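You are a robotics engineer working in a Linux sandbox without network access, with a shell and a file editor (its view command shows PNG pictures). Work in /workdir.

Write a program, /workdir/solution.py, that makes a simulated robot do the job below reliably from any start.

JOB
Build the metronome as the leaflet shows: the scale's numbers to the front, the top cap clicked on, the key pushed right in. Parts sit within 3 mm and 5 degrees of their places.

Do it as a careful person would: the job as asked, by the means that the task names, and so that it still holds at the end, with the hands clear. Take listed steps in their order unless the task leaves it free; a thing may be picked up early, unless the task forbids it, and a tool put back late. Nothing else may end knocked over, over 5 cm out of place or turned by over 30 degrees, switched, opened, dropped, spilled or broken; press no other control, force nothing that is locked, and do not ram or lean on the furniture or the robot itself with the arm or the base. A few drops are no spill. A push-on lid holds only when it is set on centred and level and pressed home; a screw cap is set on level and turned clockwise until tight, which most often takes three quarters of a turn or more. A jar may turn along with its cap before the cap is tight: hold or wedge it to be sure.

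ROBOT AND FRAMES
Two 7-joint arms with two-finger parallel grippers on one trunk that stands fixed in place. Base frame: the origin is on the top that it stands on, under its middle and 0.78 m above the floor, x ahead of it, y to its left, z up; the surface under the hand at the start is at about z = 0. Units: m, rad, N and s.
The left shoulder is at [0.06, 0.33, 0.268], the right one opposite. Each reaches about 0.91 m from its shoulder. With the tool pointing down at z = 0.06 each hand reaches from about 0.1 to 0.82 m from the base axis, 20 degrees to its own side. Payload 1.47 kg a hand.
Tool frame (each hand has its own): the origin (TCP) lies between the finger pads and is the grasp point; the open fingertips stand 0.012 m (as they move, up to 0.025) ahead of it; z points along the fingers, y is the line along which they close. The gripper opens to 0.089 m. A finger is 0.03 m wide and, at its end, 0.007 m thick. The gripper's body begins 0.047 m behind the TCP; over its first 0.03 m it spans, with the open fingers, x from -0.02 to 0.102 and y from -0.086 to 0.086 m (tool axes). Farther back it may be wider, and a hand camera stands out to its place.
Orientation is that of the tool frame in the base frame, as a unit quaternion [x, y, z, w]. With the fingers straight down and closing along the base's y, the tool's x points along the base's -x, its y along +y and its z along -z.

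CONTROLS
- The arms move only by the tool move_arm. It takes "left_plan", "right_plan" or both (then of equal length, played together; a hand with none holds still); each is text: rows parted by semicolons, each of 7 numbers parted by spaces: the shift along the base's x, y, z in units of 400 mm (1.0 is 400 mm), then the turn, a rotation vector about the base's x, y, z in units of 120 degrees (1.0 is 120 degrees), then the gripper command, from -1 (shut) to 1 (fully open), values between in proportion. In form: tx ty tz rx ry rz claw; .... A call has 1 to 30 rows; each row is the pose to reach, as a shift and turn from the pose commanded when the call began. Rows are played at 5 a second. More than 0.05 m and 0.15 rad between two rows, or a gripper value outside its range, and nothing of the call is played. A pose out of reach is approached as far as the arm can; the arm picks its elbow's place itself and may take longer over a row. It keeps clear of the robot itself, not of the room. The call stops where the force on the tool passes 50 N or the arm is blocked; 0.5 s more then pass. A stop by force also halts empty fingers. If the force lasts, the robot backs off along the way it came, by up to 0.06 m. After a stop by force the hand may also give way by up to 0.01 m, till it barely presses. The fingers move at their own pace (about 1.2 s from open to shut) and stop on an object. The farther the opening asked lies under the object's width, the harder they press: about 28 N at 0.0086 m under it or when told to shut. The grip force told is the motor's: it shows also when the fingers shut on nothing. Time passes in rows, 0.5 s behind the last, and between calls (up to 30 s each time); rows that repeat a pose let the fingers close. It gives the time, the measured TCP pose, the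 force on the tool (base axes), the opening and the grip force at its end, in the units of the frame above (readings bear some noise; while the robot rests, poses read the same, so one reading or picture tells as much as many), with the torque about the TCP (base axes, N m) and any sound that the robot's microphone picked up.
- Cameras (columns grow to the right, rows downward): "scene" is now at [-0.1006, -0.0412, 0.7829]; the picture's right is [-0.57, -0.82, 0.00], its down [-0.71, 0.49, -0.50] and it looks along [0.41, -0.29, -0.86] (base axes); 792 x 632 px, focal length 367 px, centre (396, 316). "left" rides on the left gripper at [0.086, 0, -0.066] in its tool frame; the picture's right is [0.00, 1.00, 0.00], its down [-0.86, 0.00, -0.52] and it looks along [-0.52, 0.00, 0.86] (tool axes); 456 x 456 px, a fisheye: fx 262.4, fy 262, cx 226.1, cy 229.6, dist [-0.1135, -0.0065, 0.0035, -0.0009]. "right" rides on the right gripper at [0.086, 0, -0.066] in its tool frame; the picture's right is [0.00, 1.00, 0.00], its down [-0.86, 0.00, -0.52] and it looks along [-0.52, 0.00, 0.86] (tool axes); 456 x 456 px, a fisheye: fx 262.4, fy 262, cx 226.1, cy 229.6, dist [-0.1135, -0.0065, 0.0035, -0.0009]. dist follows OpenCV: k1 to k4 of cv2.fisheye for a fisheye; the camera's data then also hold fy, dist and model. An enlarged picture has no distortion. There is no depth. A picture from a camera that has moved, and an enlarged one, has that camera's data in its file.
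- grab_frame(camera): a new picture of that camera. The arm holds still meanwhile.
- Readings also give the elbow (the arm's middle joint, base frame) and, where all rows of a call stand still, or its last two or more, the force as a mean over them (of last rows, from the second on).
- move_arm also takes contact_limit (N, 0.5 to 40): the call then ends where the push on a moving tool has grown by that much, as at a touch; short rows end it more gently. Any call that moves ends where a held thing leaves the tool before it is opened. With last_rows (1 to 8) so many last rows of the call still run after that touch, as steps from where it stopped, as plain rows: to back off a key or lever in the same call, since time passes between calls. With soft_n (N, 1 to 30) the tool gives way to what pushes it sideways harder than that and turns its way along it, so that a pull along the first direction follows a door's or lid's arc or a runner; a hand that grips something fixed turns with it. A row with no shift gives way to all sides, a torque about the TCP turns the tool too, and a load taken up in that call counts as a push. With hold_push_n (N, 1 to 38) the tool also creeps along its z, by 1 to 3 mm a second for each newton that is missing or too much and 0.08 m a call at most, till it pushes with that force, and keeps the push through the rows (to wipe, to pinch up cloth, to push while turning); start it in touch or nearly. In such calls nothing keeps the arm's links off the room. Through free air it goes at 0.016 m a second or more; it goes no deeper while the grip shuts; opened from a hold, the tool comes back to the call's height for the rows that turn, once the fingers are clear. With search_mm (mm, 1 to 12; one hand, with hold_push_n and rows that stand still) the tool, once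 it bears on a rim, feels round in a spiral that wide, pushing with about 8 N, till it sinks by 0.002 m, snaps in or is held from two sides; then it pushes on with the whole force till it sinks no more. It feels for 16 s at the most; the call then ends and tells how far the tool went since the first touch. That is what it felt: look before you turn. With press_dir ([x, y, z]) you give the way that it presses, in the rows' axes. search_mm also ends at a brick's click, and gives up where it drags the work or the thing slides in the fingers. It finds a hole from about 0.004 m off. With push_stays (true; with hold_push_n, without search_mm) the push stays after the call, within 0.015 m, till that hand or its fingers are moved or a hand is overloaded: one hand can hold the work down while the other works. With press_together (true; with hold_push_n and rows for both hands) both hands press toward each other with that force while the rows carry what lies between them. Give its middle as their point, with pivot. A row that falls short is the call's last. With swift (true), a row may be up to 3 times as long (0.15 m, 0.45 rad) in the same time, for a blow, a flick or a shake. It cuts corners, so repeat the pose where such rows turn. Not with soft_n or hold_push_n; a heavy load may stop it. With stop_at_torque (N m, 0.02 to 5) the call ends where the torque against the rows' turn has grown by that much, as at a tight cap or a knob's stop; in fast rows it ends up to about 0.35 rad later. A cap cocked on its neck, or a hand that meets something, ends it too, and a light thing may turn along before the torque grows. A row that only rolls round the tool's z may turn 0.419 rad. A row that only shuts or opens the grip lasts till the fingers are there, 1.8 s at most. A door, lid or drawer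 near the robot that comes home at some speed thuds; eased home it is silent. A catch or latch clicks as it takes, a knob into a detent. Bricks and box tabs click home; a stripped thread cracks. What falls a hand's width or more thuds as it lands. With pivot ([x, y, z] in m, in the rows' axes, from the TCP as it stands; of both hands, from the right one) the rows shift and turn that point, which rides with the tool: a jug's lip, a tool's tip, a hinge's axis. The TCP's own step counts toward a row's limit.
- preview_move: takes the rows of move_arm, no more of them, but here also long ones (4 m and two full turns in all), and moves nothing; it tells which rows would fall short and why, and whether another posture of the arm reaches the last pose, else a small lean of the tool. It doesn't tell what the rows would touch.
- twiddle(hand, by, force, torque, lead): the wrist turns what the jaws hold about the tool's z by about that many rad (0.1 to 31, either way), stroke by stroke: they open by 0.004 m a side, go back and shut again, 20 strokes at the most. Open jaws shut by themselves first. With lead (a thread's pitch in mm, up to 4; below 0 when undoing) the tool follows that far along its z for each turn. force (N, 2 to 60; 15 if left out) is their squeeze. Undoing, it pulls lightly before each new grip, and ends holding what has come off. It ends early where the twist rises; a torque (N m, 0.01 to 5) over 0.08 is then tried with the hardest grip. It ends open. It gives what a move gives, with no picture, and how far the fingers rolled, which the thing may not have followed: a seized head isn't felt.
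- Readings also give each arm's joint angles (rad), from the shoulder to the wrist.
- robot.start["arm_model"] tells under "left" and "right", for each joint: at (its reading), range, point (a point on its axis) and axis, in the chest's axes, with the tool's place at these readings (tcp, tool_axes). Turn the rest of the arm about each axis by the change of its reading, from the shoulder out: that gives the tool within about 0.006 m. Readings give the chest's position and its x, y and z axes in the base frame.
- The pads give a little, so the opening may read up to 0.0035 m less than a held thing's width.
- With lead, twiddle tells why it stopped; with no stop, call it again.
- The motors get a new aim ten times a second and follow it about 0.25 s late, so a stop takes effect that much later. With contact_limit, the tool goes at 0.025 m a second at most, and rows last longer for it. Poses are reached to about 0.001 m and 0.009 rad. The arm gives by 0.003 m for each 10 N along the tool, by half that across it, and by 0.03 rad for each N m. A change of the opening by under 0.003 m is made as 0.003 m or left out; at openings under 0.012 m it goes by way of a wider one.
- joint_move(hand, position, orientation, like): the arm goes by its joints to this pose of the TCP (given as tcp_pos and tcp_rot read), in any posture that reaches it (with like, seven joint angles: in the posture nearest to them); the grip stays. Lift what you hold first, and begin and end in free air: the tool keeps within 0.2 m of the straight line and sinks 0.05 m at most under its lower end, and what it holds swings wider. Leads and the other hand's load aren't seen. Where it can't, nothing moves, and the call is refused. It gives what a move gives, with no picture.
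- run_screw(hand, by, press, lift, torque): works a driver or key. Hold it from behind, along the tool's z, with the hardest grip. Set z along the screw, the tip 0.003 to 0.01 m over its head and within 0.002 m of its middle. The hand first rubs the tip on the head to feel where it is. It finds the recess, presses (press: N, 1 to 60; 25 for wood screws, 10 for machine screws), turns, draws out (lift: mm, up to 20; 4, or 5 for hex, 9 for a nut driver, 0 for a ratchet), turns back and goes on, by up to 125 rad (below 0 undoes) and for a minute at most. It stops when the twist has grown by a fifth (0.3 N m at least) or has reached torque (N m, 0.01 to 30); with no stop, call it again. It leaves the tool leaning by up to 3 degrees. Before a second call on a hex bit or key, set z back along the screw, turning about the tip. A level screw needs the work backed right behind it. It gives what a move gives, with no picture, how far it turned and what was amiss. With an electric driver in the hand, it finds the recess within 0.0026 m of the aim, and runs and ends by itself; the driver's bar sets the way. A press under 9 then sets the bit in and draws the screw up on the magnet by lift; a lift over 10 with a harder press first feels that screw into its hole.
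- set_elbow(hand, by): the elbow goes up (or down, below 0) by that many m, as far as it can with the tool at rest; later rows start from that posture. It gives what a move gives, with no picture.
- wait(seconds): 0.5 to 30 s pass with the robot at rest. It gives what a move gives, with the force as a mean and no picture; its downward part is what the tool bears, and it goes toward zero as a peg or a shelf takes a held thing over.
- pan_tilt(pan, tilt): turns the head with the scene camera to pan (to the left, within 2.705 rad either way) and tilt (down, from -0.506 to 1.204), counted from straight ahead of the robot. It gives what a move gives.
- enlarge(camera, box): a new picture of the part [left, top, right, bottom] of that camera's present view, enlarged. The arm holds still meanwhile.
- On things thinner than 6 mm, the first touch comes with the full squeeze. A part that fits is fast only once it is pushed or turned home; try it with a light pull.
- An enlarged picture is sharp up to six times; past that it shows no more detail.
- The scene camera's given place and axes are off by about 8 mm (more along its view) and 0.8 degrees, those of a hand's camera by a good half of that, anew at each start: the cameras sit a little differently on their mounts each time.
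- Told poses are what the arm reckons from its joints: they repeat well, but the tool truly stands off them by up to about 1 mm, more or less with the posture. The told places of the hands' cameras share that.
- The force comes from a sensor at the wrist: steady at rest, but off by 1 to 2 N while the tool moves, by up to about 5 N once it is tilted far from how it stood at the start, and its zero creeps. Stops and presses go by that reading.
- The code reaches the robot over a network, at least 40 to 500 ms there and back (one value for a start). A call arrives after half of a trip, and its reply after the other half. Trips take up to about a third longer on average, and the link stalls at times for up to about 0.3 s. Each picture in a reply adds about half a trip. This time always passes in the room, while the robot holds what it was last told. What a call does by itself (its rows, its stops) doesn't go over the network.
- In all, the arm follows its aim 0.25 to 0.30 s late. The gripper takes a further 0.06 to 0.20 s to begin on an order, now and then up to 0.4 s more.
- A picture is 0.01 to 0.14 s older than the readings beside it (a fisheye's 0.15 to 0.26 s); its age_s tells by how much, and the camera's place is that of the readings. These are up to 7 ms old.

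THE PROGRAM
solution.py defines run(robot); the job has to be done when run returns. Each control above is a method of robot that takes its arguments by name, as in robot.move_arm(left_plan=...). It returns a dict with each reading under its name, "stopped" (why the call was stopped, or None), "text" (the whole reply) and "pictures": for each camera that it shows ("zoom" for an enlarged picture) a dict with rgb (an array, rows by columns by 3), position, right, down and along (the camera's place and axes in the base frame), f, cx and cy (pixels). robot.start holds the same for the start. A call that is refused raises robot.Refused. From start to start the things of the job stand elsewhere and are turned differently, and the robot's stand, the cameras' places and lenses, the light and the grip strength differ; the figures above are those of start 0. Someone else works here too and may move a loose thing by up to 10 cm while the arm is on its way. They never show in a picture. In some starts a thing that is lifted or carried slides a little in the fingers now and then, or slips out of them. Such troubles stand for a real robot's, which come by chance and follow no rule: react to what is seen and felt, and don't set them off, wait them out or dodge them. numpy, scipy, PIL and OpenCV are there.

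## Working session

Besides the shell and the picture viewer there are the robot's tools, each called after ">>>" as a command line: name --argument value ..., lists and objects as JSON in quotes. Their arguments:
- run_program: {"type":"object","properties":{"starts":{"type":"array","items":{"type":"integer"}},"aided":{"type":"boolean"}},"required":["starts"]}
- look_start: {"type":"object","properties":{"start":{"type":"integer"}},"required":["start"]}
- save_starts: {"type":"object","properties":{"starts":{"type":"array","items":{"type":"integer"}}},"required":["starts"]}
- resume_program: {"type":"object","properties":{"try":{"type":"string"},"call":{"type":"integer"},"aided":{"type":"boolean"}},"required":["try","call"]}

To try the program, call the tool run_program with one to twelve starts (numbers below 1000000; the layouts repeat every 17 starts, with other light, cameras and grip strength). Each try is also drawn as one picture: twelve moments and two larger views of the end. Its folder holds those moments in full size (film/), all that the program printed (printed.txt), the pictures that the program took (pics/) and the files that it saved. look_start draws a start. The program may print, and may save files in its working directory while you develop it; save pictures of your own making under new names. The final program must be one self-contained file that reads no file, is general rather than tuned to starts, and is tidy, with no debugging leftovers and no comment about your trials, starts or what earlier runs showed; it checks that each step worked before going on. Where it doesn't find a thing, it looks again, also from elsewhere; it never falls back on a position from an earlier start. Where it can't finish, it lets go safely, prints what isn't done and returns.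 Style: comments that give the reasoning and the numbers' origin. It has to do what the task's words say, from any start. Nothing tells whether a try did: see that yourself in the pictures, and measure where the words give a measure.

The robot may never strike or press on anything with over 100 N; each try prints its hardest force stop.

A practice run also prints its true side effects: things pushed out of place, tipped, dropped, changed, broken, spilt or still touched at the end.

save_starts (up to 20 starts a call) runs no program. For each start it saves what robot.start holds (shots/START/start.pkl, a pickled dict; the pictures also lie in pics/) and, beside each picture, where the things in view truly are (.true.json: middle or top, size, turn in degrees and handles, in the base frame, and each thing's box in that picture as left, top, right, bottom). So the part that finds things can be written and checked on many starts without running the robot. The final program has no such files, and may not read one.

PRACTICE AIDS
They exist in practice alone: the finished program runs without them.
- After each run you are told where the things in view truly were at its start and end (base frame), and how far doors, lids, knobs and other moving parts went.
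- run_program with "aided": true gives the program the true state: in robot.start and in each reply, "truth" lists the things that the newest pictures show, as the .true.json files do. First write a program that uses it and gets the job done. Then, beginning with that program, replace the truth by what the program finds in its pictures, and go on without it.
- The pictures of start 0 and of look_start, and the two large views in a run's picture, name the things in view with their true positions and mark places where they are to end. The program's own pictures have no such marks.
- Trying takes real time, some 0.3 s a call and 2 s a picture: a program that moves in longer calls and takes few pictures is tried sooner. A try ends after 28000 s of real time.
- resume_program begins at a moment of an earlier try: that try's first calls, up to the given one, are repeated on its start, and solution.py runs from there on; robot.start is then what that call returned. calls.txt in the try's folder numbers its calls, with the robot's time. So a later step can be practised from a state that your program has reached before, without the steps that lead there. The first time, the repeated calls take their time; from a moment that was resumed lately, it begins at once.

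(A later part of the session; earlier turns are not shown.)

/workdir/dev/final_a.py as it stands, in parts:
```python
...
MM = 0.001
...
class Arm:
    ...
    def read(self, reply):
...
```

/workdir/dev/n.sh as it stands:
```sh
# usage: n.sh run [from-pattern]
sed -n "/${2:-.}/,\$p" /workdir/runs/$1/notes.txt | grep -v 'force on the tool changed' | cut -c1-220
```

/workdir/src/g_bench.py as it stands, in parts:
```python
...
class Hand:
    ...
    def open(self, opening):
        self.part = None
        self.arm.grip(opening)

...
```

>>> run_program --starts '[1031,1048,1001,1010,1023]' --aided true

```text
start 1031: the program ran to its end; ended at 1601 s after 593 calls; force stops 0; side effects: none; picture: runs/049_start1031/film.png
truly, at the start (base frame, m): clockwork movement middle [0.22, -0.135, 0.028], turned -82.0 degrees; tempo scale middle [0.309, -0.125, 0.083], turned -90.0 degrees; pendulum rod middle [0.302, -0.053, 0.086], turned -90.0 degrees; sliding weight middle [0.231, -0.041, 0.016], turned 40.0 degrees; pyramid case middle [0.264, -0.396, 0.1], turned -177.0 degrees; winding key middle [0.211, -0.551, 0.022], turned -90.0 degrees; top cap middle [0.31, -0.546, 0.022], turned 47.0 degrees; mug middle [0.588, -0.069, 0.588], turned -95.0 degrees; desk calculator seven button middle [0.557, -0.214, 0.561], slid to -0.0 (shut 0.0, open 0.003); desk calculator eight button middle [0.582, -0.211, 0.561], slid to -0.0 (shut 0.0, open 0.003); desk calculator four button middle [0.56, -0.24, 0.561], slid to -0.0 (shut 0.0, open 0.003); rechargeable battery middle [0.599, 0.193, 0.547], turned -113.0 degrees; desk calculator middle [0.598, -0.227, 0.549], turned 7.0 degrees; desk calculator five button middle [0.586, -0.237,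 0.561], slid to -0.0 (shut 0.0, open 0.003); desk calculator nine button middle [0.608, -0.208, 0.561], slid to -0.0 (shut 0.0, open 0.003); desk calculator one button middle [0.563, -0.266, 0.561], slid to -0.0 (shut 0.0, open 0.003)
truly, at the end (base frame, m): clockwork movement middle [0.258, -0.259, 0.044], turned -92.0 degrees; tempo scale middle [0.256, -0.259, 0.127], turned -92.0 degrees; pendulum rod middle [0.238, -0.257, 0.115], turned -111.0 degrees; sliding weight middle [0.238, -0.257, 0.135], turned -5.0 degrees; pyramid case middle [0.258, -0.261, 0.116], turned -90.0 degrees; winding key middle [0.253, -0.303, 0.045], turned -94.0 degrees; top cap middle [0.246, -0.261, 0.219], turned 90.0 degrees; leaflet middle [0.45, -0.26, 0.154], turned -90.0 degrees; metronome plinth middle [0.26, -0.26, 0.023], turned -90.0 degrees; project board middle [0.259, -0.26, 0.019], turned -90.0 degrees; bench lamp middle [0.501, 0.06, 0.228], turned -90.0 degrees; rechargeable battery middle [0.599, 0.193, 0.547], turned -113.0 degrees; battery tester middle [0.591, 0.108, 0.563], turned -1.0 degrees; cell phone middle [0.591, 0.084, 0.545], turned -83.0 degrees; bench lamp cord middle [0.648, 0.128, 0.033]; battery tester test button middle [0.61, 0.088, 0.576], slid to -0.0 (shut 0.0, open 0.003)
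truly, parts that move: desk calculator seven button slides from 0 (shut) to 3 (open) mm: -0 at the start, -0 to -0 on the way, -0 at the end; desk calculator eight button slides from 0 (shut) to 3 (open) mm: -0 at the start, -0 to -0 on the way, -0 at the end; desk calculator four button slides from 0 (shut) to 3 (open) mm: -0 at the start, -0 to -0 on the way, -0 at the end; desk calculator five button slides from 0 (shut) to 3 (open) mm: -0 at the start, -0 to -0 on the way, -0 at the end; desk calculator nine button slides from 0 (shut) to 3 (open) mm: -0 at the start, -0 to -0 on the way, -0 at the end; desk calculator one button slides from 0 (shut) to 3 (open) mm: -0 at the start, -0 to -0 on the way, -0 at the end; ultrasonic cleaner start button slides from 0 (shut) to 3 (open) mm: -0 at the start, -0 to -0 on the way, -0 at the end; ultrasonic cleaner lid turns from 0 (shut) to 100 (open) degrees: -0 at the start, -0 to -0 on the way, -0 at the end
Trying again: the key slipped out of the fingers.
Trying again: the key is not where it was.
Trying again: the fingers shut to 0.0 mm on the key.
Trying again: the fingers shut to 0.0 mm on the key.
Trying again: the fingers shut to 0.0 mm on the key.
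Trying again: the fingers met something over the key.
Trying again: the hand can't get at the key.
Stopped: the hand can't get at the key. Not fitted: key.

start 1048: the program ran to its end; ended at 1461 s after 586 calls; force stops 0; side effects: none; picture: runs/049_start1048/film.png
truly, at the start (base frame, m): clockwork movement middle [0.22, -0.135, 0.028], turned -82.0 degrees; tempo scale middle [0.309, -0.125, 0.083], turned -90.0 degrees; pendulum rod middle [0.302, -0.053, 0.086], turned -90.0 degrees; sliding weight middle [0.231, -0.041, 0.016], turned 40.0 degrees; pyramid case middle [0.264, -0.396, 0.1], turned -177.0 degrees; winding key middle [0.211, -0.551, 0.022], turned -90.0 degrees; top cap middle [0.31, -0.546, 0.022], turned 47.0 degrees; mug middle [0.588, -0.069, 0.588], turned -95.0 degrees; desk calculator middle [0.598, -0.227, 0.549], turned 7.0 degrees; silver bangle middle [0.28, -0.77, 0.006], turned 0.0 degrees; bench lamp middle [0.501, 0.06, 0.228], turned -90.0 degrees; leaflet middle [0.45, -0.26, 0.154], turned -90.0 degrees
truly, at the end (base frame, m): clockwork movement middle [0.257, -0.258, 0.044], turned -92.0 degrees; tempo scale middle [0.255, -0.259, 0.127], turned -92.0 degrees; pendulum rod middle [0.238, -0.259, 0.115], turned -116.0 degrees; sliding weight middle [0.237, -0.26, 0.135], turned -15.0 degrees; pyramid case middle [0.258, -0.26, 0.116], turned -90.0 degrees; winding key middle [0.252, -0.302, 0.045], turned -95.0 degrees; top cap middle [0.245, -0.26, 0.219], turned 89.0 degrees; leaflet middle [0.45, -0.26, 0.154], turned -90.0 degrees; metronome plinth middle [0.259, -0.259, 0.023], turned -90.0 degrees; project board middle [0.259, -0.26, 0.019], turned -90.0 degrees; battery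 charger plug middle [0.688, -0.33, 0.15], turned -90.0 degrees; battery tester contact spring middle [0.569, 0.08, 0.574], slid to -0.0 (shut 0.0, open 0.002); battery tester middle [0.591, 0.108, 0.563], turned -1.0 degrees; cell phone middle [0.591, 0.084, 0.545], turned -83.0 degrees; ultrasonic cleaner lid middle [0.497, -0.61, 0.124], turned to -0.0 degrees (shut 0.0, open 100.0); charging pad plug middle [0.688, -0.13, 0.15], turned -90.0 degrees
truly, parts that move: ultrasonic cleaner start button slides from 0 (shut) to 3 (open) mm: -0 at the start, -0 to -0 on the way, -0 at the end; ultrasonic cleaner lid turns from 0 (shut) to 100 (open) degrees: -0 at the start, -0 to -0 on the way, -0 at the end; sewing machine presser foot lever slides from 0 (shut) to 16 (open) mm: 0 at the start, 0 to 0 on the way, 0 at the end; bench lamp switch slides from 0 (shut) to 2 (open) mm: -0 at the start, -0 to -0 on the way, -0 at the end; battery tester contact spring slides from 0 (shut) to 2 (open) mm: -0 at the start, -0 to -0 on the way, -0 at the end
Trying again: the key slipped out of the fingers.
Trying again: the key slipped out of the fingers.
Trying again: the fingers met something over the key.
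Trying again: the fingers met something over the key.
Trying again: the fingers met something over the key.
Trying again: the key is not to be seen.
Trying again: the hand can't get at the key.
Stopped: the hand can't get at the key. Not fitted: key.

start 1001: the program ran to its end; ended at 1152 s after 500 calls; force stops 0; side effects: none; picture: runs/049_start1001/film.png
truly, at the start (base frame, m): clockwork movement middle [0.258, -0.047, 0.028], turned -159.0 degrees; tempo scale middle [0.309, -0.175, 0.083], turned -90.0 degrees; pendulum rod middle [0.302, -0.103, 0.086], turned -90.0 degrees; sliding weight middle [0.264, -0.199, 0.016], turned -72.0 degrees; pyramid case middle [0.265, -0.463, 0.1], turned 80.0 degrees; winding key middle [0.212, -0.601, 0.022], turned -90.0 degrees; top cap middle [0.297, -0.595, 0.022], turned -90.0 degrees; mug middle [0.588, -0.119, 0.588], turned -95.0 degrees; desk calculator middle [0.588, -0.275, 0.549], turned 11.0 degrees; silver bangle middle [0.28, -0.82, 0.006], turned 0.0 degrees; bench lamp middle [0.501, 0.01, 0.228], turned -90.0 degrees; ultrasonic cleaner start button middle [0.407, -0.72, 0.048], slid to -0.0 (shut 0.0, open 0.003); running medal middle [0.36, -0.83, 0.003], turned 0.0 degrees; leaflet middle [0.45, -0.31, 0.154], turned -90.0 degrees
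truly, at the end (base frame, m): clockwork movement middle [0.257, -0.31, 0.044], turned -90.0 degrees; tempo scale middle [0.255, -0.31, 0.127], turned -89.0 degrees; pendulum rod middle [0.239, -0.312, 0.115], turned -33.0 degrees; sliding weight middle [0.239, -0.312, 0.135], turned -113.0 degrees; pyramid case middle [0.258, -0.31, 0.116], turned -90.0 degrees; winding key middle [0.218, -0.167, 0.017], turned 90.0 degrees; top cap middle [0.246, -0.31, 0.219], turned -90.0 degrees; metronome plinth middle [0.26, -0.31, 0.023], turned -90.0 degrees; project board middle [0.259, -0.31, 0.019], turned -90.0 degrees; leaflet middle [0.45, -0.31, 0.154], turned -90.0 degrees; bench lamp middle [0.501, 0.01, 0.228], turned -90.0 degrees; battery charger middle [0.452, -0.42, 0.016], turned -90.0 degrees; bench lamp switch middle [0.573, -0.037, 0.022], slid to -0.0 (shut 0.0, open 0.002); battery tester middle [0.585, 0.037, 0.563], turned 5.0 degrees; battery tester contact spring middle [0.566, 0.007, 0.574], slid to -0.0 (shut 0.0, open 0.002); cell phone middle [0.587, 0.013, 0.545], turned -77.0 degrees
truly, parts that move: ultrasonic cleaner start button slides from 0 (shut) to 3 (open) mm: -0 at the start, -0 to -0 on the way, -0 at the end; ultrasonic cleaner lid turns from 0 (shut) to 100 (open) degrees: -0 at the start, -0 to -0 on the way, -0 at the end; bench lamp switch slides from 0 (shut) to 2 (open) mm: -0 at the start, -0 to -0 on the way, -0 at the end; battery tester contact spring slides from 0 (shut) to 2 (open) mm: -0 at the start, -0 to -0 on the way, -0 at the end
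Trying again: the key slipped out of the fingers.
Stopped: the key does not stay in its place. Not fitted: key.

start 1010: the program ran to its end; ended at 1498 s after 563 calls; force stops 0; side effects: none; picture: runs/049_start1010/film.png
truly, at the start (base frame, m): clockwork movement middle [0.22, -0.185, 0.028], turned -82.0 degrees; tempo scale middle [0.309, -0.175, 0.083], turned -90.0 degrees; pendulum rod middle [0.302, -0.103, 0.086], turned -90.0 degrees; sliding weight middle [0.312, -0.214, 0.016], turned -173.0 degrees; pyramid case middle [0.216, -0.479, 0.1], turned 80.0 degrees; winding key middle [0.211, -0.601, 0.022], turned -90.0 degrees; top cap middle [0.296, -0.595, 0.022], turned -90.0 degrees; mug middle [0.588, -0.119, 0.588], turned -95.0 degrees; desk calculator seven button middle [0.546, -0.265, 0.561], slid to -0.0 (shut 0.0, open 0.003); desk calculator eight button middle [0.572, -0.26, 0.561], slid to -0.0 (shut 0.0, open 0.003); desk calculator four button middle [0.551, -0.29, 0.561], slid to -0.0 (shut 0.0, open 0.003); desk calculator nine button middle [0.597, -0.255, 0.561], slid to -0.0 (shut 0.0, open 0.003); desk calculator middle [0.588, -0.275, 0.549], turned 11.0 degrees; desk calculator five button middle [0.577, -0.285, 0.561], slid to -0.0 (shut 0.0, open 0.003); silver bangle middle [0.28, -0.82, 0.006], turned 0.0 degrees; desk calculator one button middle [0.556, -0.316, 0.561], slid to -0.0 (shut 0.0, open 0.003)
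truly, at the end (base frame, m): clockwork movement middle [0.258, -0.309, 0.044], turned -92.0 degrees; tempo scale middle [0.255, -0.308, 0.127], turned -92.0 degrees; pendulum rod middle [0.24, -0.311, 0.115], turned -110.0 degrees; sliding weight middle [0.24, -0.311, 0.135], turned 20.0 degrees; pyramid case middle [0.261, -0.311, 0.116], turned -90.0 degrees; winding key middle [0.255, -0.353, 0.046], turned -91.0 degrees; top cap middle [0.248, -0.311, 0.219], turned -90.0 degrees; ultrasonic cleaner lid middle [0.497, -0.66, 0.124], turned to -0.0 degrees (shut 0.0, open 100.0); ultrasonic cleaner start button middle [0.407, -0.72, 0.048], slid to -0.0 (shut 0.0, open 0.003); ultrasonic cleaner middle [0.478, -0.66, 0.06], turned -90.0 degrees; leaflet middle [0.45, -0.31, 0.154], turned -90.0 degrees; metronome plinth middle [0.26, -0.31, 0.023], turned -90.0 degrees; project board middle [0.259, -0.31, 0.019], turned -90.0 degrees; cell phone middle [0.589, 0.025, 0.545], turned -80.0 degrees; silver bangle middle [0.28, -0.82, 0.006], turned 0.0 degrees; running medal middle [0.36, -0.83, 0.003], turned 0.0 degrees
truly, parts that move: desk calculator seven button slides from 0 (shut) to 3 (open) mm: -0 at the start, -0 to -0 on the way, -0 at the end; desk calculator eight button slides from 0 (shut) to 3 (open) mm: -0 at the start, -0 to -0 on the way, -0 at the end; desk calculator four button slides from 0 (shut) to 3 (open) mm: -0 at the start, -0 to -0 on the way, -0 at the end; desk calculator nine button slides from 0 (shut) to 3 (open) mm: -0 at the start, -0 to -0 on the way, -0 at the end; desk calculator five button slides from 0 (shut) to 3 (open) mm: -0 at the start, -0 to -0 on the way, -0 at the end; desk calculator one button slides from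 0 (shut) to 3 (open) mm: -0 at the start, -0 to -0 on the way, -0 at the end; ultrasonic cleaner start button slides from 0 (shut) to 3 (open) mm: -0 at the start, -0 to -0 on the way, -0 at the end; ultrasonic cleaner lid turns from 0 (shut) to 100 (open) degrees: -0 at the start, -0 to -0 on the way, -0 at the end
Trying again: the fingers met something over the weight.
Trying again: the hand can't get at the weight.
Trying again: the key slipped out of the fingers.
Trying again: the hand can't get at the key.
The metronome is built.

start 1023: the program ran to its end; ended at 2055 s after 714 calls; force stops 0; side effects: none; picture: runs/049_start1023/film.png
truly, at the start (base frame, m): clockwork movement middle [0.269, -0.115, 0.028], turned -158.0 degrees; tempo scale middle [0.309, -0.275, 0.083], turned -90.0 degrees; pendulum rod middle [0.302, -0.203, 0.086], turned -90.0 degrees; sliding weight middle [0.211, -0.181, 0.016], turned -33.0 degrees; pyramid case middle [0.252, -0.557, 0.1], turned -114.0 degrees; winding key middle [0.211, -0.701, 0.022], turned -90.0 degrees; top cap middle [0.297, -0.695, 0.022], turned -90.0 degrees; cell phone middle [0.588, -0.05, 0.545], turned -90.0 degrees; battery tester middle [0.591, -0.026, 0.563], turned -8.0 degrees; mug middle [0.588, -0.219, 0.588], turned -95.0 degrees; silver bangle middle [0.28, -0.92, 0.006], turned 0.0 degrees; bench lamp middle [0.501, -0.09, 0.228], turned -90.0 degrees; desk calculator seven button middle [0.545, -0.354, 0.561], slid to -0.0 (shut 0.0, open 0.003); ultrasonic cleaner start button middle [0.407, -0.82, 0.048], slid to -0.0 (shut 0.0, open 0.003); desk calculator eight button middle [0.571, -0.352, 0.561], slid to -0.0 (shut 0.0, open 0.003); desk calculator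 four button middle [0.546, -0.38, 0.561], slid to -0.0 (shut 0.0, open 0.003)
truly, at the end (base frame, m): clockwork movement middle [0.258, -0.409, 0.044], turned -92.0 degrees; tempo scale middle [0.255, -0.408, 0.127], turned -92.0 degrees; pendulum rod middle [0.24, -0.411, 0.115], turned -106.0 degrees; sliding weight middle [0.24, -0.412, 0.135], turned 57.0 degrees; pyramid case middle [0.259, -0.409, 0.116], turned -89.0 degrees; winding key middle [0.255, -0.453, 0.047], turned -90.0 degrees; top cap middle [0.246, -0.41, 0.219], turned -90.0 degrees; leaflet middle [0.45, -0.41, 0.154], turned -90.0 degrees; desk calculator clear button middle [0.549, -0.432, 0.561], slid to -0.0 (shut 0.0, open 0.003); desk calculator one button middle [0.548, -0.406, 0.561], slid to -0.0 (shut 0.0, open 0.003); battery tester middle [0.591, -0.026, 0.563], turned -8.0 degrees; buttons jar middle [0.55, -0.66, 0.584], turned -143.0 degrees; cell phone middle [0.588, -0.05, 0.545], turned -90.0 degrees; desk calculator four button middle [0.546, -0.38, 0.561], slid to -0.0 (shut 0.0, open 0.003); metronome plinth middle [0.26, -0.41, 0.023], turned -90.0 degrees; desk calculator zero button middle [0.575, -0.43, 0.561], slid to -0.0 (shut 0.0, open 0.003)
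truly, parts that move: desk calculator seven button slides from 0 (shut) to 3 (open) mm: -0 at the start, -0 to -0 on the way, -0 at the end; ultrasonic cleaner start button slides from 0 (shut) to 3 (open) mm: -0 at the start, -0 to -0 on the way, -0 at the end; desk calculator eight button slides from 0 (shut) to 3 (open) mm: -0 at the start, -0 to -0 on the way, -0 at the end; desk calculator four button slides from 0 (shut) to 3 (open) mm: -0 at the start, -0 to -0 on the way, -0 at the end; ultrasonic cleaner lid turns from 0 (shut) to 100 (open) degrees: -0 at the start, -0 to -0 on the way, -0 at the end; desk calculator one button slides from 0 (shut) to 3 (open) mm: -0 at the start, -0 to -0 on the way, -0 at the end; desk calculator clear button slides from 0 (shut) to 3 (open) mm: -0 at the start, -0 to -0 on the way, -0 at the end; desk calculator five button slides from 0 (shut) to 3 (open) mm: -0 at the start, -0 to -0 on the way, -0 at the end
Trying again: the movement slipped out of the fingers.
Trying again: the key slipped out of the fingers.
Trying again: the fingers shut to 0.0 mm on the key.
Trying again: the fingers shut to 0.0 mm on the key.
Trying again: the fingers shut to 0.0 mm on the key.
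Trying again: the fingers met something over the key.
Trying again: the key slipped out of the fingers.
Trying again: the fingers met something over the key.
Trying again: the fingers shut to 0.0 mm on the key.
Trying again: the arm was stopped on its way.
Trying again: the arm was stopped on its way.
Stopped: the arm was stopped on its way. Not fitted: key.
```

```bash
cd /workdir && f(){ echo "#### $1"; sh dev/n.sh $1 "== key" | grep -v "^[0-9]* \(base\|back\|aim\|likely\|find\|proud\|off\|check plinth\)" | sed 's/-0\.0/0/g; s/ 0\.0/ 0/g' | cut -c1-135; }; f 049_start1031; f 049_start1048
```

```text
#### 049_start1031
252 == key 0 False False
254 see key [2.1 0.9 0 0 -0.2 0.7] 0.56
257 see key [0.4 -1.6 0 0.1 1.1 0.4] 0.59
260 held key [-0.2 -0.1 0.6 0.5 0 0] 0.72 0.65
265 DROP [233.5 -495.1 80.3 -101.5 -100.0 -41.7]
267 stop the held thing left the tool
267 TROUBLE the key slipped out of the fingers
281 == key 1 True False
283 see key [-0.1 0.3 0 0 0 -0.1] 0.15
283 TROUBLE the key is not where it was
309 hunt key [225.9 -450.6 10.5] [223.0 -449.6 11.8] 95.11 0.56
309 == key 2 False False
314 down [-0.2 0.7 0.1 0.2 -0.2 0.1] [-0.1 -0.1 -1.1]
315 TROUBLE the fingers shut to 0 mm on the key
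334 hunt key [253.5 -302.1 46.6] [238.6 -315.9 34.8] 4.25 00
342 hunt key [231.4 -448.6 19.8] [224.4 -449.9 11.9] 98.80 0.59
342 == key 2 False False
347 down [1.1 -0.3 -1.2 -0.1 0.1 -0.3] [-0.4 0.3 -1.2]
348 TROUBLE the fingers shut to 0 mm on the key
367 hunt key [253.4 -302.2 46.7] [258.2 -295.2 49.5] 89.62 0.27
375 hunt key [224.7 -450.9 10.5] [225.0 -448.5 12.1] 99.43 0.57
375 == key 2 False False
380 down [1.2 -0.1 -1.0 0 0 0.2] [-0.2 0.4 -0.7]
381 TROUBLE the fingers shut to 0 mm on the key
400 hunt key [253.5 -302.0 46.7] [253.4 -297.0 55.8] 91.57 0.30
408 hunt key [226.9 -446.3 10.5] [224.5 -447.5 11.9] 86.91 0.58
408 == key 7 False [-40.5 -179.1 2.5 23.5 -87.8 23.5]
413 down [-0.2 -0.2 0.3 -0.1 -0.1 -0.1] [-0.3 -0.3 0]
416 held key [0.1 0.3 -0.3 0.1 -0.1 0.2] 0.77 0.73
418 held key [-0.1 -0.1 0 0 0 -0.1] 0.76 0.74
420 left 1.45 force [-0.3 0.1 0.7] at [1.5 0.1 0 -0.1 0 0.1]
445 hunt key [218.5 -441.4 10.5] [218.8 -441.2 12.5] 88.39 0.59
445 == key 2 False False
449 down [-1.7 0.6 0.8 -0.1 -0.1 0] [-0.4 0.4 -0.8]
452 held key [0.4 -0.1 -0.2 0.3 -0.2 0.1] 0.66 0.67
459 held key [-1.3 0.6 0.4 -0.3 0.2 -0.1] 0.58 0.63
462 sag -4.55 00 False
465 left 10.36 force [0.4 -0.4 -0.2] at [0 -10.4 -0.3 0.2 -0.2 -0.1]
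490 press 10.4:2 10.0:4 9.0:5 7.7:5 6.0:5 5.0:5 3.6:5 2.0:5 0.6:5 0:7 -0.1:10 -0.3:11 -0.7:13 -0.7:9 -0.6:3 -0.5:3 -0.5:1 force [2.5 -1
491 rolled -55.00 [-0.2 -4.1 -0.7]
502 check key [0.0 -0.2 -0.3 0 0.5 -1.1] 0.48
502 == key 1 True False
507 TROUBLE the fingers met something over the key
533 hunt key [341.8 -557.8 19.8] [348.1 -538.8 19.2] 4.71 0.24
542 hunt key [218.1 -439.7 10.5] [217.9 -438.9 10.7] 89.40 06
552 hunt key [308.8 -272.0 35.9] [345.1 -321.1 27.0] 15.37 0.52
562 hunt key [396.5 -148.2 19.8] [396.5 -148.2 19.8] 00 00
573 hunt key [365.9 -95.6 19.8] [345.7 -71.4 18.3] 3.47 0.28
582 hunt key [303.3 -301.2 35.9] [283.7 -316.8 38.0] 5.68 0.41
591 hunt key [389.5 -105.8 19.8] [388.0 -109.8 19.3] 6.18 0.16
591 TROUBLE the hand can't get at the key
#### 049_start1048
273 == key 0 False False
275 see key [1.6 -0.9 0 0.1 -1.1 0] 0.57
278 see key [0.0 -0.3 0 0.1 -1.8 -0.3] 0.54
281 held key [-0.2 0.3 0.4 0.4 0.1 0] 0.66 0.54
286 DROP [219.2 -550.9 89.0 -101.4 -100.4 -41.3]
288 stop the held thing left the tool
288 TROUBLE the key slipped out of the fingers
318 hunt key [232.2 -497.3 10.4] [225.5 -501.4 16.8] 9.41 0.60
322 rake [-51.4 -250.6 29.4 -113.8 113.4 25.5] [-0.2 0 0.2 -0.3 0 0] [80.0 0 0] [-0.4 -0.2 -0.5]
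323 raked [-22.8 -250.6 30.5 -113.8 113.4 25.5] [-0.2 -0.3 -0.5]
348 hunt key [247.9 -497.5 10.4] [243.2 -498.5 11.0] 85.52 0.58
348 == key 2 False False
353 down [1.4 0.1 -1.1 -0.1 0.2 -0.1] [-0.3 -0.3 0]
355 stop stopped in row 5 (right hand): the held thing left the tool; the commanded pose is now the measured one
355 TROUBLE the key slipped out of the fingers
381 hunt key [241.2 -500.0 10.4] [242.7 -499.2 12.0] 97.19 0.56
381 == key 2 False False
386 down [0.3 0.4 -0.8 0.2 0.2 -0.1] [-0.4 -0.5 0.8]
389 held key [-0.9 0.1 0.7 0.6 -0.1 0.1] 0.54 0.61
396 held key [-0.8 0.1 0.1 -0.1 0.1 0.1] 0.58 0.62
399 sag -3.88 00 False
402 left 12.41 force [-0.3 -0.2 -0.3] at [-0.2 -12.4 -0.2 0.3 -0.3 0.2]
427 press 12.2:3 11.8:4 11.0:4 9.8:5 8.7:6 6.8:6 5.8:6 4.4:6 2.1:5 1.2:6 0.3:7 0.2:9 0.2:12 -0.4:13 -0.2:8 -0.3:6 -0.5:1 force [2.5 -1.
428 rolled -55.00 [-0.7 -4.3 -1.4]
439 check key [0.0 -0.2 0.1 -0.5 2.5 -0.7] 0.46
439 == key 0 True False
444 TROUBLE the fingers met something over the key
458 == key 0 True False
462 TROUBLE the fingers met something over the key
476 == key 0 True False
480 TROUBLE the fingers met something over the key
506 hunt key [242.7 -498.3 12.1] [238.0 -524.0 22.8] 2.56 0.20
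515 hunt key [309.4 -270.2 36.0] [307.1 -276.4 31.9] 11.77 0.35
524 hunt key [340.2 -129.8 19.9] [358.4 -161.7 10.0] 89.63 0.29
533 hunt key [221.1 -326.0 19.7] [212.6 -315.0 23.4] 103.82 0.20
541 hunt key [342.0 -103.4 19.9] [342.4 -103.5 18.6] 0.95 0.27
550 hunt key [299.0 -321.5 19.7] [299.2 -321.9 19.7] 0.87 0.15
559 hunt key [309.4 -244.7 36.0] [347.0 -283.6 17.9] 19.68 0.33
559 TROUBLE the key is not to be seen
584 hunt key [308.2 -270.0 36.0] [305.4 -276.7 30.2] 13.63 0.64
584 TROUBLE the hand can't get at the key
```

```bash
cd /workdir && f(){ echo "#### $1"; sh dev/n.sh $1 "DROP" | grep -v "^[0-9]* \(base\|back\|aim\|likely\|find\|proud\|off\|check plinth\|held\|press\|left\)" | sed 's/-0\.0\b/0/g; s/ 0\.0\b/ 0/g' | cut -c1-125; }; f 049_start1001; f 049_start1010;  f 049_start1023 | grep -v "hunt.* 0\.[0-3][0-9]$"
```

```text
#### 049_start1001
311 DROP [222.8 -594.8 87.6 -101.7 -99.3 -41.1]
313 stop the held thing left the tool
313 TROUBLE the key slipped out of the fingers
343 hunt key [230.6 -536.3 19.9] [227.3 -537.1 17.1] 9.20 0.59
343 == key 21 False [-40.0 139.0 11.8 0 0 180.0]
348 down [-0.2 -0.2 0.8 -0.1 -0.1 -0.1] [0.2 0.1 -1.5]
358 == key 9 False [-40.0 139.0 11.8 0 0 180.0]
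360 see key [-1.5 2.3 0.1 -0.1 -0.9 -1.3] 0.60
363 see key [-0.1 0.2 0 0 0.6 0.5] 0.55
372 == key 9 False [-40.0 139.0 11.8 0 0 180.0]
374 see key [-0.8 1.7 0 -0.2 -0.8 -0.7] 0.67
377 see key [0.0 0.6 0 0 -2.0 0.2] 0.58
386 == key 9 False [-40.0 139.0 11.8 0 0 180.0]
388 see key [-0.9 0.3 0 0 -0.6 0.1] 0.61
391 see key [-0.1 -0.5 0 0 -1.5 0] 0.59
400 == key 9 False [-40.0 139.0 11.8 0 0 180.0]
402 see key [0.4 -0.7 0 -0.1 1.6 -0.2] 0.60
405 see key [0.3 1.5 0 -0.1 -2.8 -0.3] 0.57
414 == key 9 False [-40.0 139.0 11.8 0 0 180.0]
416 see key [0.4 1.4 0 -0.3 1.6 0.3] 0.61
419 see key [0.3 2.2 0.1 -0.2 0.3 0.3] 0.54
428 == key 9 False [-40.0 139.0 11.8 0 0 180.0]
430 see key [-0.4 -1.1 0 0.1 -1.3 0.4] 0.57
433 see key [-0.2 1.7 0.1 -0.2 -0.8 -0.4] 0.59
442 == key 9 False [-40.0 139.0 11.8 0 0 180.0]
444 see key [2.3 -1.3 0 -0.1 0.8 0.9] 0.60
447 see key [0.2 -1.5 0 0 -1.1 -0.3] 0.57
456 == key 9 False [-40.0 139.0 11.8 0 0 180.0]
458 see key [-1.0 2.0 0.1 -0.1 -1.1 0.9] 0.63
461 see key [-0.1 0.5 0 -0.1 -1.6 0.3] 0.56
470 == key 9 False [-40.0 139.0 11.8 0 0 180.0]
472 see key [-0.9 1.4 0 -0.2 -0.6 -0.2] 0.66
475 see key [0 2.1 0.1 -0.3 -1.9 0.3] 0.60
484 == key 9 False [-40.0 139.0 11.8 0 0 180.0]
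486 see key [-0.9 -1.3 0 0.1 -0.7 0.3] 0.61
489 see key [0 -0.7 0 0 -1.1 -0.3] 0.61
#### 049_start1010
334 DROP [215.6 -621.4 91.8 -101.4 -100.5 -42.0]
336 stop the held thing left the tool
336 TROUBLE the key slipped out of the fingers
366 hunt key [174.7 -496.7 20.2] [171.9 -497.3 19.4] 1.24 0.29
375 hunt key [226.9 -532.0 20.5] [216.1 -566.3 26.7] 20.86 0.51
384 hunt key [207.1 -354.8 36.2] [202.9 -310.2 38.7] 1.29 0.47
392 hunt key [340.7 -160.7 20.1] [358.3 -185.4 8.3] 11.13 0.52
400 hunt key [309.4 -332.9 36.2] [308.1 -327.9 45.7] 10.43 0.40
410 hunt key [205.9 -203.2 20.1] [206.9 -202.3 17.6] 3.42 0.20
419 hunt key [241.2 -398.3 20.1] [215.6 -370.3 25.8] 5.01 0.29
419 TROUBLE the hand can't get at the key
444 hunt key [226.9 -532.0 20.5] [215.8 -566.1 25.8] 20.55 0.52
454 hunt key [307.2 -323.0 36.2] [315.0 -339.6 37.1] 2.94 0.36
465 hunt key [347.5 -181.1 10.8] [346.2 -161.9 22.4] 96.83 0.28
474 hunt key [269.6 -396.4 20.1] [269.6 -396.4 20.2] 0.19 0.08
482 hunt key [212.6 -172.1 10.8] [173.4 -134.3 19.0] 5.10 0.38
491 hunt key [175.1 -451.3 20.2] [175.1 -451.3 20.2] 0.00 0.00
501 hunt key [396.0 -251.2 10.8] [405.0 -290.2 23.2] 24.52 0.26
501 == key 0 False False
504 down [0.5 0.5 0.2 0.2 0.1 0.3] [1.0 -0.3 -0.3]
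517 sag 0.81 0.00 True
557 check key [-0.2 0.8 -2.0 2.0 0.8 -1.3] 0.52
561 window [0.8 -1.4] 0.48
#### 049_start1023
271 DROP [238.9 -623.6 76.4 -101.1 -101.3 -42.4]
273 stop the held thing left the tool
273 TROUBLE the key slipped out of the fingers
303 hunt key [251.8 -572.5 10.7] [254.4 -570.5 11.9] 99.80 0.58
303 == key 2 False False
308 down [1.4 0.4 -0.6 -0.1 -0.1 0.1] [0.2 -0.3 0]
309 TROUBLE the fingers shut to 0 mm on the key
335 hunt key [256.5 -559.9 19.9] [254.1 -570.3 12.5] 100.67 0.62
335 == key 3 False [-10.0 -139.0 2.5 0 -90.0 0]
340 down [-0.2 0 -1.8 0.1 -0.2 0.1] [-0.1 0 0.1]
341 TROUBLE the fingers shut to 0 mm on the key
366 hunt key [258.5 -565.8 10.7] [258.7 -566.1 12.4] 101.48 0.60
366 == key 5 False [-10.0 -139.0 2.5 0 -90.0 0]
371 down [0.2 0 -2.2 0 -0.1 0] [-0.1 0 1.1]
372 TROUBLE the fingers shut to 0 mm on the key
397 hunt key [265.2 -559.0 10.7] [263.7 -560.1 12.5] 77.30 0.63
397 == key 13 False [-10.0 -139.0 2.5 0 -90.0 0]
402 down [0 0.9 -2.5 0.5 -0.1 0] [0.0 0.1 -0.2]
402 TROUBLE the fingers met something over the key
427 hunt key [266.0 -559.1 10.6] [263.6 -560.2 11.9] 86.80 0.60
427 == key 11 False [-10.0 -139.0 2.5 0 -90.0 0]
432 down [-0.1 -0.3 -0.5 0 0.1 0] [-0.1 0.3 0.3]
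434 stop stopped in row 3 (right hand): the held thing left the tool; the commanded pose is now the measured one
434 TROUBLE the key slipped out of the fingers
459 hunt key [265.2 -559.0 10.7] [263.8 -560.4 12.5] 76.96 0.60
459 == key 13 False [-10.0 -139.0 2.5 0 -90.0 0]
464 down [0.4 0.3 -2.7 -0.1 0.1 -0.1] [-0.3 -0.1 0.5]
464 TROUBLE the fingers met something over the key
489 hunt key [265.2 -559.0 10.7] [263.7 -560.4 12.1] 83.03 0.61
489 == key 15 False [-10.0 -139.0 2.5 0 -90.0 0]
494 down [-0.2 0.2 -1.8 0.1 0 0] [-0.1 0.2 0.5]
495 TROUBLE the fingers shut to 0 mm on the key
520 hunt key [265.2 -561.3 10.7] [263.5 -560.9 12.0] 76.80 0.63
522 rake [-26.7 -142.2 24.8 69.2 165.9 0] [0.2 0.1 0.3 -0.1 -0.2 0] [50.0 0 0] [-0.1 0.1 0.2]
523 raked [1.3 -142.5 24.9 69.2 165.9 0] [-0.2 0.1 0]
549 hunt key [276.4 -552.3 10.7] [280.4 -552.0 12.0] 92.26 0.57
549 == key 7 False [20.0 -139.0 2.5 0 -90.0 0]
555 down [0 0.4 -0.5 0.1 0 0] [-0.1 0.2 0.4]
587 hunt key [278.7 -552.3 10.7] [280.2 -551.1 12.6] 94.43 0.54
596 hunt key [309.4 -430.8 35.6] [309.7 -467.2 23.0] 91.94 0.40
617 hunt key [343.3 -197.3 19.9] [348.6 -157.4 16.7] 3.85 0.43
627 hunt key [311.2 -454.5 26.3] [309.3 -435.1 25.1] 92.92 0.52
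636 hunt key [344.7 -250.9 19.9] [348.8 -278.9 23.3] 5.73 0.40
651 == key 2 False False
657 down [0.3 0.1 -0.3 0 0.1 0.2] [0.1 -0.1 0.5]
670 sag -4.58 0.00 False
702 rolled -55.00 [-0.6 -2.3 0.3]
709 stop stopped in row 26 (right hand): the arm was blocked (upper arm on something outside); the commanded pose is now the 
709 TROUBLE the arm was stopped on its way
712 stop stopped in row 7 (right hand): the arm was blocked (upper arm on something outside); the commanded pose is now the m
712 TROUBLE the arm was stopped on its way
```

```bash
cd /workdir && cat > dev/rows.py <<'EOF'
# usage: rows.py run from to [name]: pose, force, opening and stop of each call
exec(open('/workdir/dev/lab.py').read())
L=pickle.load(open(f'/workdir/runs/{sys.argv[1]}/log.pkl','rb'))
for i in range(int(sys.argv[2]),int(sys.argv[3])+1):
    n,k,o=L[i]
    if 'refused' in o: print(i,o); continue
    T=[(t['centre'],t['yaw'],t.get('tilt')) for t in o.get('truth',[]) if len(sys.argv)>4 and sys.argv[4] in t['name']]
    print(i,n[:4],np.array(o['right_tcp_pos'])/MM,o['right_force'],'o%.1f'%(o['right_opening']/MM),(o.get('stopped') or '')[:60],o.get('heard') or '',*T[:1]) if 'right_tcp_pos' in o else print(i,n,*T[:1])
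EOF
python dev/rows.py 049_start1031 309 315 "ing key"; python dev/rows.py 049_start1031 346 348 "ing key"; python dev/rows.py 049_start1031 448 450 "ing key";  python dev/rows.py 049_start1031 502 507 "ing key"; python dev/rows.py 049_start1048 352 355 "ing key";python dev/rows.py 049_start1048 442 444 "ing key"
```

```text
309 enlarge ([0.223, -0.45, 0.011], -101.0, 87)
310 move [ 213.3 -487.    58.7] [0.1, -0.2, -1.1] o49.9   ([0.223, -0.45, 0.011], -101.0, 87)
311 move [ 213.2 -487.    58.7] [0.1, -0.2, -1.1] o31.9   ([0.223, -0.45, 0.011], -101.0, 87)
312 move [ 213.7 -486.8   42.4] [0.1, -0.1, -1.1] o31.9   ([0.223, -0.45, 0.011], -101.0, 87)
313 move [ 214.1 -486.8   37.5] [0.0, -0.1, -0.9] o31.9 stopped in row 12 (right hand): the force on the tool change  ([0.223, -0.45, 0.011], -101.0, 87)
314 move [ 214.1 -486.8   37.5] [-0.1, -0.1, -1.1] o31.9   ([0.223, -0.45, 0.011], -101.0, 87)
315 move [ 213.3 -488.1   39.3] [-1.5, -0.1, 4.2] o0.0   ([0.224, -0.45, 0.011], -84.0, 93)
346 move [ 225.1 -488.4   39.3] [-0.4, 0.0, -1.1] o31.9 stopped in row 10 (right hand): the force on the tool change  ([0.225, -0.45, 0.011], -82.0, 93)
347 move [ 225.1 -488.3   39.3] [-0.4, 0.3, -1.2] o31.9   ([0.225, -0.45, 0.011], -82.0, 93)
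348 move [ 224.9 -488.3   39.5] [-0.4, 0.2, -1.0] o0.0   ([0.225, -0.449, 0.011], -63.0, 93)
448 move [ 238.6 -473.8   44. ] [-0.7, 0.5, -0.8] o31.6   ([0.218, -0.44, 0.011], -60.0, 93)
449 move [ 238.9 -474.1   37. ] [-0.4, 0.4, -0.8] o31.6   ([0.218, -0.44, 0.011], -60.0, 93)
450 move [ 239.  -474.1   37.1] [-0.3, 0.3, -0.7] o24.1   ([0.218, -0.44, 0.011], -59.0, 92)
502 enlarge ([0.255, -0.303, 0.046], -90.0, 58)
503 move [ 261.  -359.9  205.7] [-0.1, -0.2, -0.4] o49.6   ([0.255, -0.303, 0.046], -90.0, 58)
504 move [ 245.4 -345.1  279.5] [-0.3, -0.6, -1.9] o49.6   ([0.255, -0.303, 0.046], -90.0, 58)
505 move [ 245.3 -345.   279.4] [-0.3, -0.6, -2.0] o21.5   ([0.255, -0.303, 0.046], -90.0, 58)
506 move [ 245.7 -344.9  129.7] [-0.1, -0.6, -1.7] o21.5   ([0.255, -0.303, 0.046], -90.0, 58)
507 move [ 245.4 -345.    74.4] [0.8, -1.1, -0.5] o21.2 stopped in row 13 (right hand): the force on the tool change  ([0.254, -0.304, 0.044], -93.0, 76)
352 move [ 257.5 -534.8   37.2] [-0.4, -0.4, 0.1] o32.0 stopped in row 8 (right hand): the force on the tool changed  ([0.243, -0.498, 0.011], -71.0, 93)
353 move [ 257.5 -534.8   37.2] [-0.3, -0.3, 0.0] o32.0   ([0.243, -0.498, 0.011], -71.0, 93)
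354 move [ 257.6 -534.8   37.3] [0.1, -0.5, 0.2] o24.1   ([0.243, -0.498, 0.011], -71.0, 93)
355 move [ 257.2 -534.5   58.5] [-0.3, -0.4, -0.1] o0.0 stopped in row 5 (right hand): the held thing left the tool;  ([0.242, -0.499, 0.011], -70.0, 87)
442 move [ 243.8 -343.5  279.3] [-0.1, -0.5, -0.4] o22.0   ([0.254, -0.303, 0.047], -91.0, 129)
443 move [ 244.2 -343.1  131.5] [-0.5, -0.5, -0.4] o22.0   ([0.254, -0.303, 0.047], -91.0, 129)
444 move [ 244.2 -342.9   72.9] [0.4, -1.2, 0.8] o22.0 stopped in row 14 (right hand): the force on the tool change  ([0.253, -0.304, 0.044], -94.0, 116)
```

```bash
cd /workdir && python - <<'EOF'
import pickle,numpy as np,glob
L=pickle.load(open('runs/049_start1023/log.pkl','rb'))
for i in list(range(0,650,50))+[655,660,665,700,702,704,707,708,709,710,711,712,714]:
    while 'right_elbow' not in L[i][2]: i+=1
    o=L[i][2]; print(i,np.round(o['right_elbow'],2),np.round(o['right_joint angles'],1),np.round(o['right_tcp_pos'],2))
for r in sorted(glob.glob('runs/04[689]*/log.pkl')+glob.glob('runs/03[678]*/log.pkl')):
    E=np.array([c[2]['right_elbow'] for c in pickle.load(open(r,'rb')) if 'right_elbow' in c[2]])
    print(r[5:-8].replace('_start',':'),'%.2f'%E[:,2].min(),end='; ')
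EOF
ls runs/049_start1023/film; cat dev/x_elbow.py
```

```text
0 [ 0.05 -0.3   0.56] [-1.4 -0.3 -0.1  2.1 -0.   1.3  1.6] [ 0.07 -0.73  0.3 ]
50 [-0.08 -0.59  0.29] [ 1.  -1.6 -0.6  2.4 -0.6  2.  -0.7] [ 0.24 -0.42  0.33]
103 [-0.16 -0.3   0.47] [-0.2 -1.  -0.2  2.8 -0.2  1.3  1.4] [ 0.26 -0.41  0.22]
150 [-0.16 -0.3   0.46] [-0.3 -1.  -0.6  2.5 -0.1  1.6  1.4] [ 0.2  -0.48  0.29]
201 [-0.11 -0.48  0.46] [ 0.6 -1.  -0.4  2.2 -0.4  1.9  0.3] [ 0.25 -0.41  0.4 ]
250 [-0.16 -0.48  0.39] [ 0.5 -1.3 -0.6  2.7 -0.5  1.7  1.3] [ 0.25 -0.41  0.24]
300 [-0.   -0.41  0.55] [ 0.5 -0.4 -1.1  2.4 -0.5  1.3 -0.3] [ 0.29 -0.57  0.16]
351 [-0.13 -0.5   0.42] [ 0.6 -1.2 -0.3  2.9 -0.   1.3 -1.1] [ 0.24 -0.22  0.23]
400 [ 0.06 -0.33  0.57] [-0.9 -0.2  0.1  2.9 -0.5  0.4  0.3] [ 0.25 -0.55  0.04]
450 [-0.2  -0.24  0.38] [-0.4 -1.4 -0.2  2.5 -0.   1.7 -0.4] [ 0.18 -0.41  0.38]
500 [-0.12 -0.11  0.36] [-0.8 -1.4  0.6  2.4  0.6  2.   1.2] [ 0.24 -0.22  0.31]
550 [ 0.07 -0.35  0.56] [-0.7 -0.1 -0.1  2.7  0.   0.6 -0. ] [ 0.29 -0.58  0.07]
600 [-0.01 -0.44  0.53] [ 0.8 -0.6 -0.6  2.7 -0.4  1.  -3.1] [ 0.36 -0.27  0.16]
655 [-0.   -0.56  0.45] [ 1.1 -0.8 -2.2  2.1 -0.2  1.3 -2.5] [ 0.28 -0.59  0.04]
661 [-0.01 -0.55  0.46] [ 1.1 -0.8 -2.1  2.1 -0.1  1.4 -2.5] [ 0.28 -0.59  0.07]
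665 [-0.01 -0.5   0.5 ] [ 0.9 -0.6 -2.   2.3 -0.1  1.3 -2.4] [ 0.26 -0.55  0.08]
700 [-0.   -0.44  0.54] [ 0.7 -0.4 -1.7  2.6  0.   1.1 -2.5] [ 0.26 -0.49  0.07]
702 [ 0.07 -0.52  0.49] [ 1.4 -0.6 -2.2  2.2 -0.2  1.5 -1.8] [ 0.27 -0.49  0.07]
704 [ 0.09 -0.38  0.56] [ 1.1 -0.1 -1.8  2.   0.1  2.  -2.1] [ 0.27 -0.49  0.28]
707 [ 0.09 -0.38  0.56] [ 1.1 -0.1 -1.8  2.   0.1  2.  -2.1] [ 0.27 -0.49  0.28]
708 [ 0.09 -0.38  0.56] [ 1.1 -0.1 -1.8  2.   0.1  2.  -2.1] [ 0.27 -0.49  0.28]
709 [ 0.25 -0.15  0.41] [ 0.9  1.2 -2.2  2.4  0.8  1.8 -0.8] [ 0.28 -0.51  0.22]
710 [ 0.25 -0.15  0.41] [ 0.9  1.2 -2.2  2.4  0.8  1.8 -0.8] [ 0.28 -0.51  0.22]
711 [ 0.24 -0.15  0.42] [ 0.9  1.1 -2.2  2.3  0.7  1.9 -0.8] [ 0.28 -0.51  0.25]
712 [ 0.25 -0.14  0.4 ] [ 0.9  1.2 -2.5  2.3  0.7  1.9 -0.4] [ 0.25 -0.54  0.35]
714 [ 0.24 -0.15  0.42] [ 0.9  1.2 -2.6  2.2  0.7  1.9 -0.4] [ 0.25 -0.54  0.38]
037:11 0.23; 037:14 0.28; 037:8 0.20; 038:34 0.23; 038:35 0.22; 038:36 0.23; 038:37 0.34; 038:38 0.23; 038:39 0.22; 038:40 0.23; 038:41 0.22; 038:42 0.23; 038:43 0.23; 038:44 0.23; 038:45 0.23; 046:147 0.23; 046:232 0.23; 046:261 0.23; 046:266 0.22; 046:326 0.22; 046:37 0.23; 046:419 0.23; 046:572 0.22; 048:1001 0.23; 048:1004 0.18; 048:1010 0.31; 048:1012 0.23; 048:1013 0.23; 048:1014 0.23; 048:1015 0.23; 048:1016 0.23; 049:1001 0.23; 049:1010 0.23; 049:1023 0.22; 049:1031 0.23; 049:1048 0.23; 00_0s.png
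01_40s.png
02_106s.png
03_178s.png
04_320s.png
05_454s.png
06_697s.png
07_1014s.png
08_1252s.png
09_1481s.png
10_1844s.png
11_2055s.png

def run(robot):
    r=robot.start
    def show(r): print(r['t'],r['right_elbow'],r['right_joint angles'],r['right_tcp_pos'],r['right_tcp_rot'],r['stopped'],[l for l in r['text'].split('\n') if 'elbow' in l and '_elbow:' not in l])
    show(r)
    for by in (0.1,0.1,0.3):
        try: show(robot.set_elbow(hand='right',by=by))
        except robot.Refused as e: print(e)
    show(robot.move_arm(right_plan='0 0 0 0 0 0 1;0 0 0 0 0 0 1'))
```

```bash
cd /workdir && python - <<'EOF'
import pickle,numpy as np,glob
rows=[]
for r in sorted(glob.glob('runs/0[2-4]*/log.pkl')):
    try: L=[c[2] for c in pickle.load(open(r,'rb')) if 'right_elbow' in c[2]]
    except Exception: continue
    if len(L)<200: continue
    E=np.array([o['right_elbow'] for o in L])[10:]; J=np.array([o['right_joint angles'] for o in L])[10:]
    rows.append((E[:,0].max(),J[:,1].max(),J[:,2].min(),J[:,2].max(),r[5:-8],E[E[:,0].argmax()]))
print(len(rows)); a=np.array([r[:4] for r in rows]); print(np.percentile(a,[0,10,50,90,100],axis=0).round(2))
for r in sorted(rows,key=lambda r:-r[0])[:8]: print(np.round(r[:4],2),r[4],r[5])
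EOF
```

```text
69
[[ 0.04 -0.36 -3.06  0.5 ]
 [ 0.08 -0.14 -1.98  0.74]
 [ 0.13 -0.01 -1.69  0.86]
 [ 0.24  0.39 -1.62  1.37]
 [ 0.31  1.95 -0.49  1.66]]
[ 0.31 -0.   -1.68  0.82] 027_start24 [ 0.3142 -0.176   0.294 ]
[ 0.3  -0.08 -1.7   1.2 ] 038_start38 [ 0.2999 -0.4422  0.4042]
[ 0.29 -0.3  -1.62  1.22] 046_start37 [ 0.2872 -0.4921  0.371 ]
[ 0.27 -0.35 -1.69  0.75] 033_start7 [ 0.2742 -0.4601  0.4279]
[ 0.26  0.38 -1.65  1.19] 033_start2 [ 0.2588 -0.5031  0.4051]
[ 0.25  1.24 -2.55  0.86] 049_start1023 [ 0.248  -0.1489  0.4111]
[ 0.24 -0.36 -1.69  0.78] 038_start41 [ 0.2389 -0.5     0.4339]
[ 0.24  1.95 -3.06  0.67] 022_start2 [ 0.2371 -0.108   0.3591]
```

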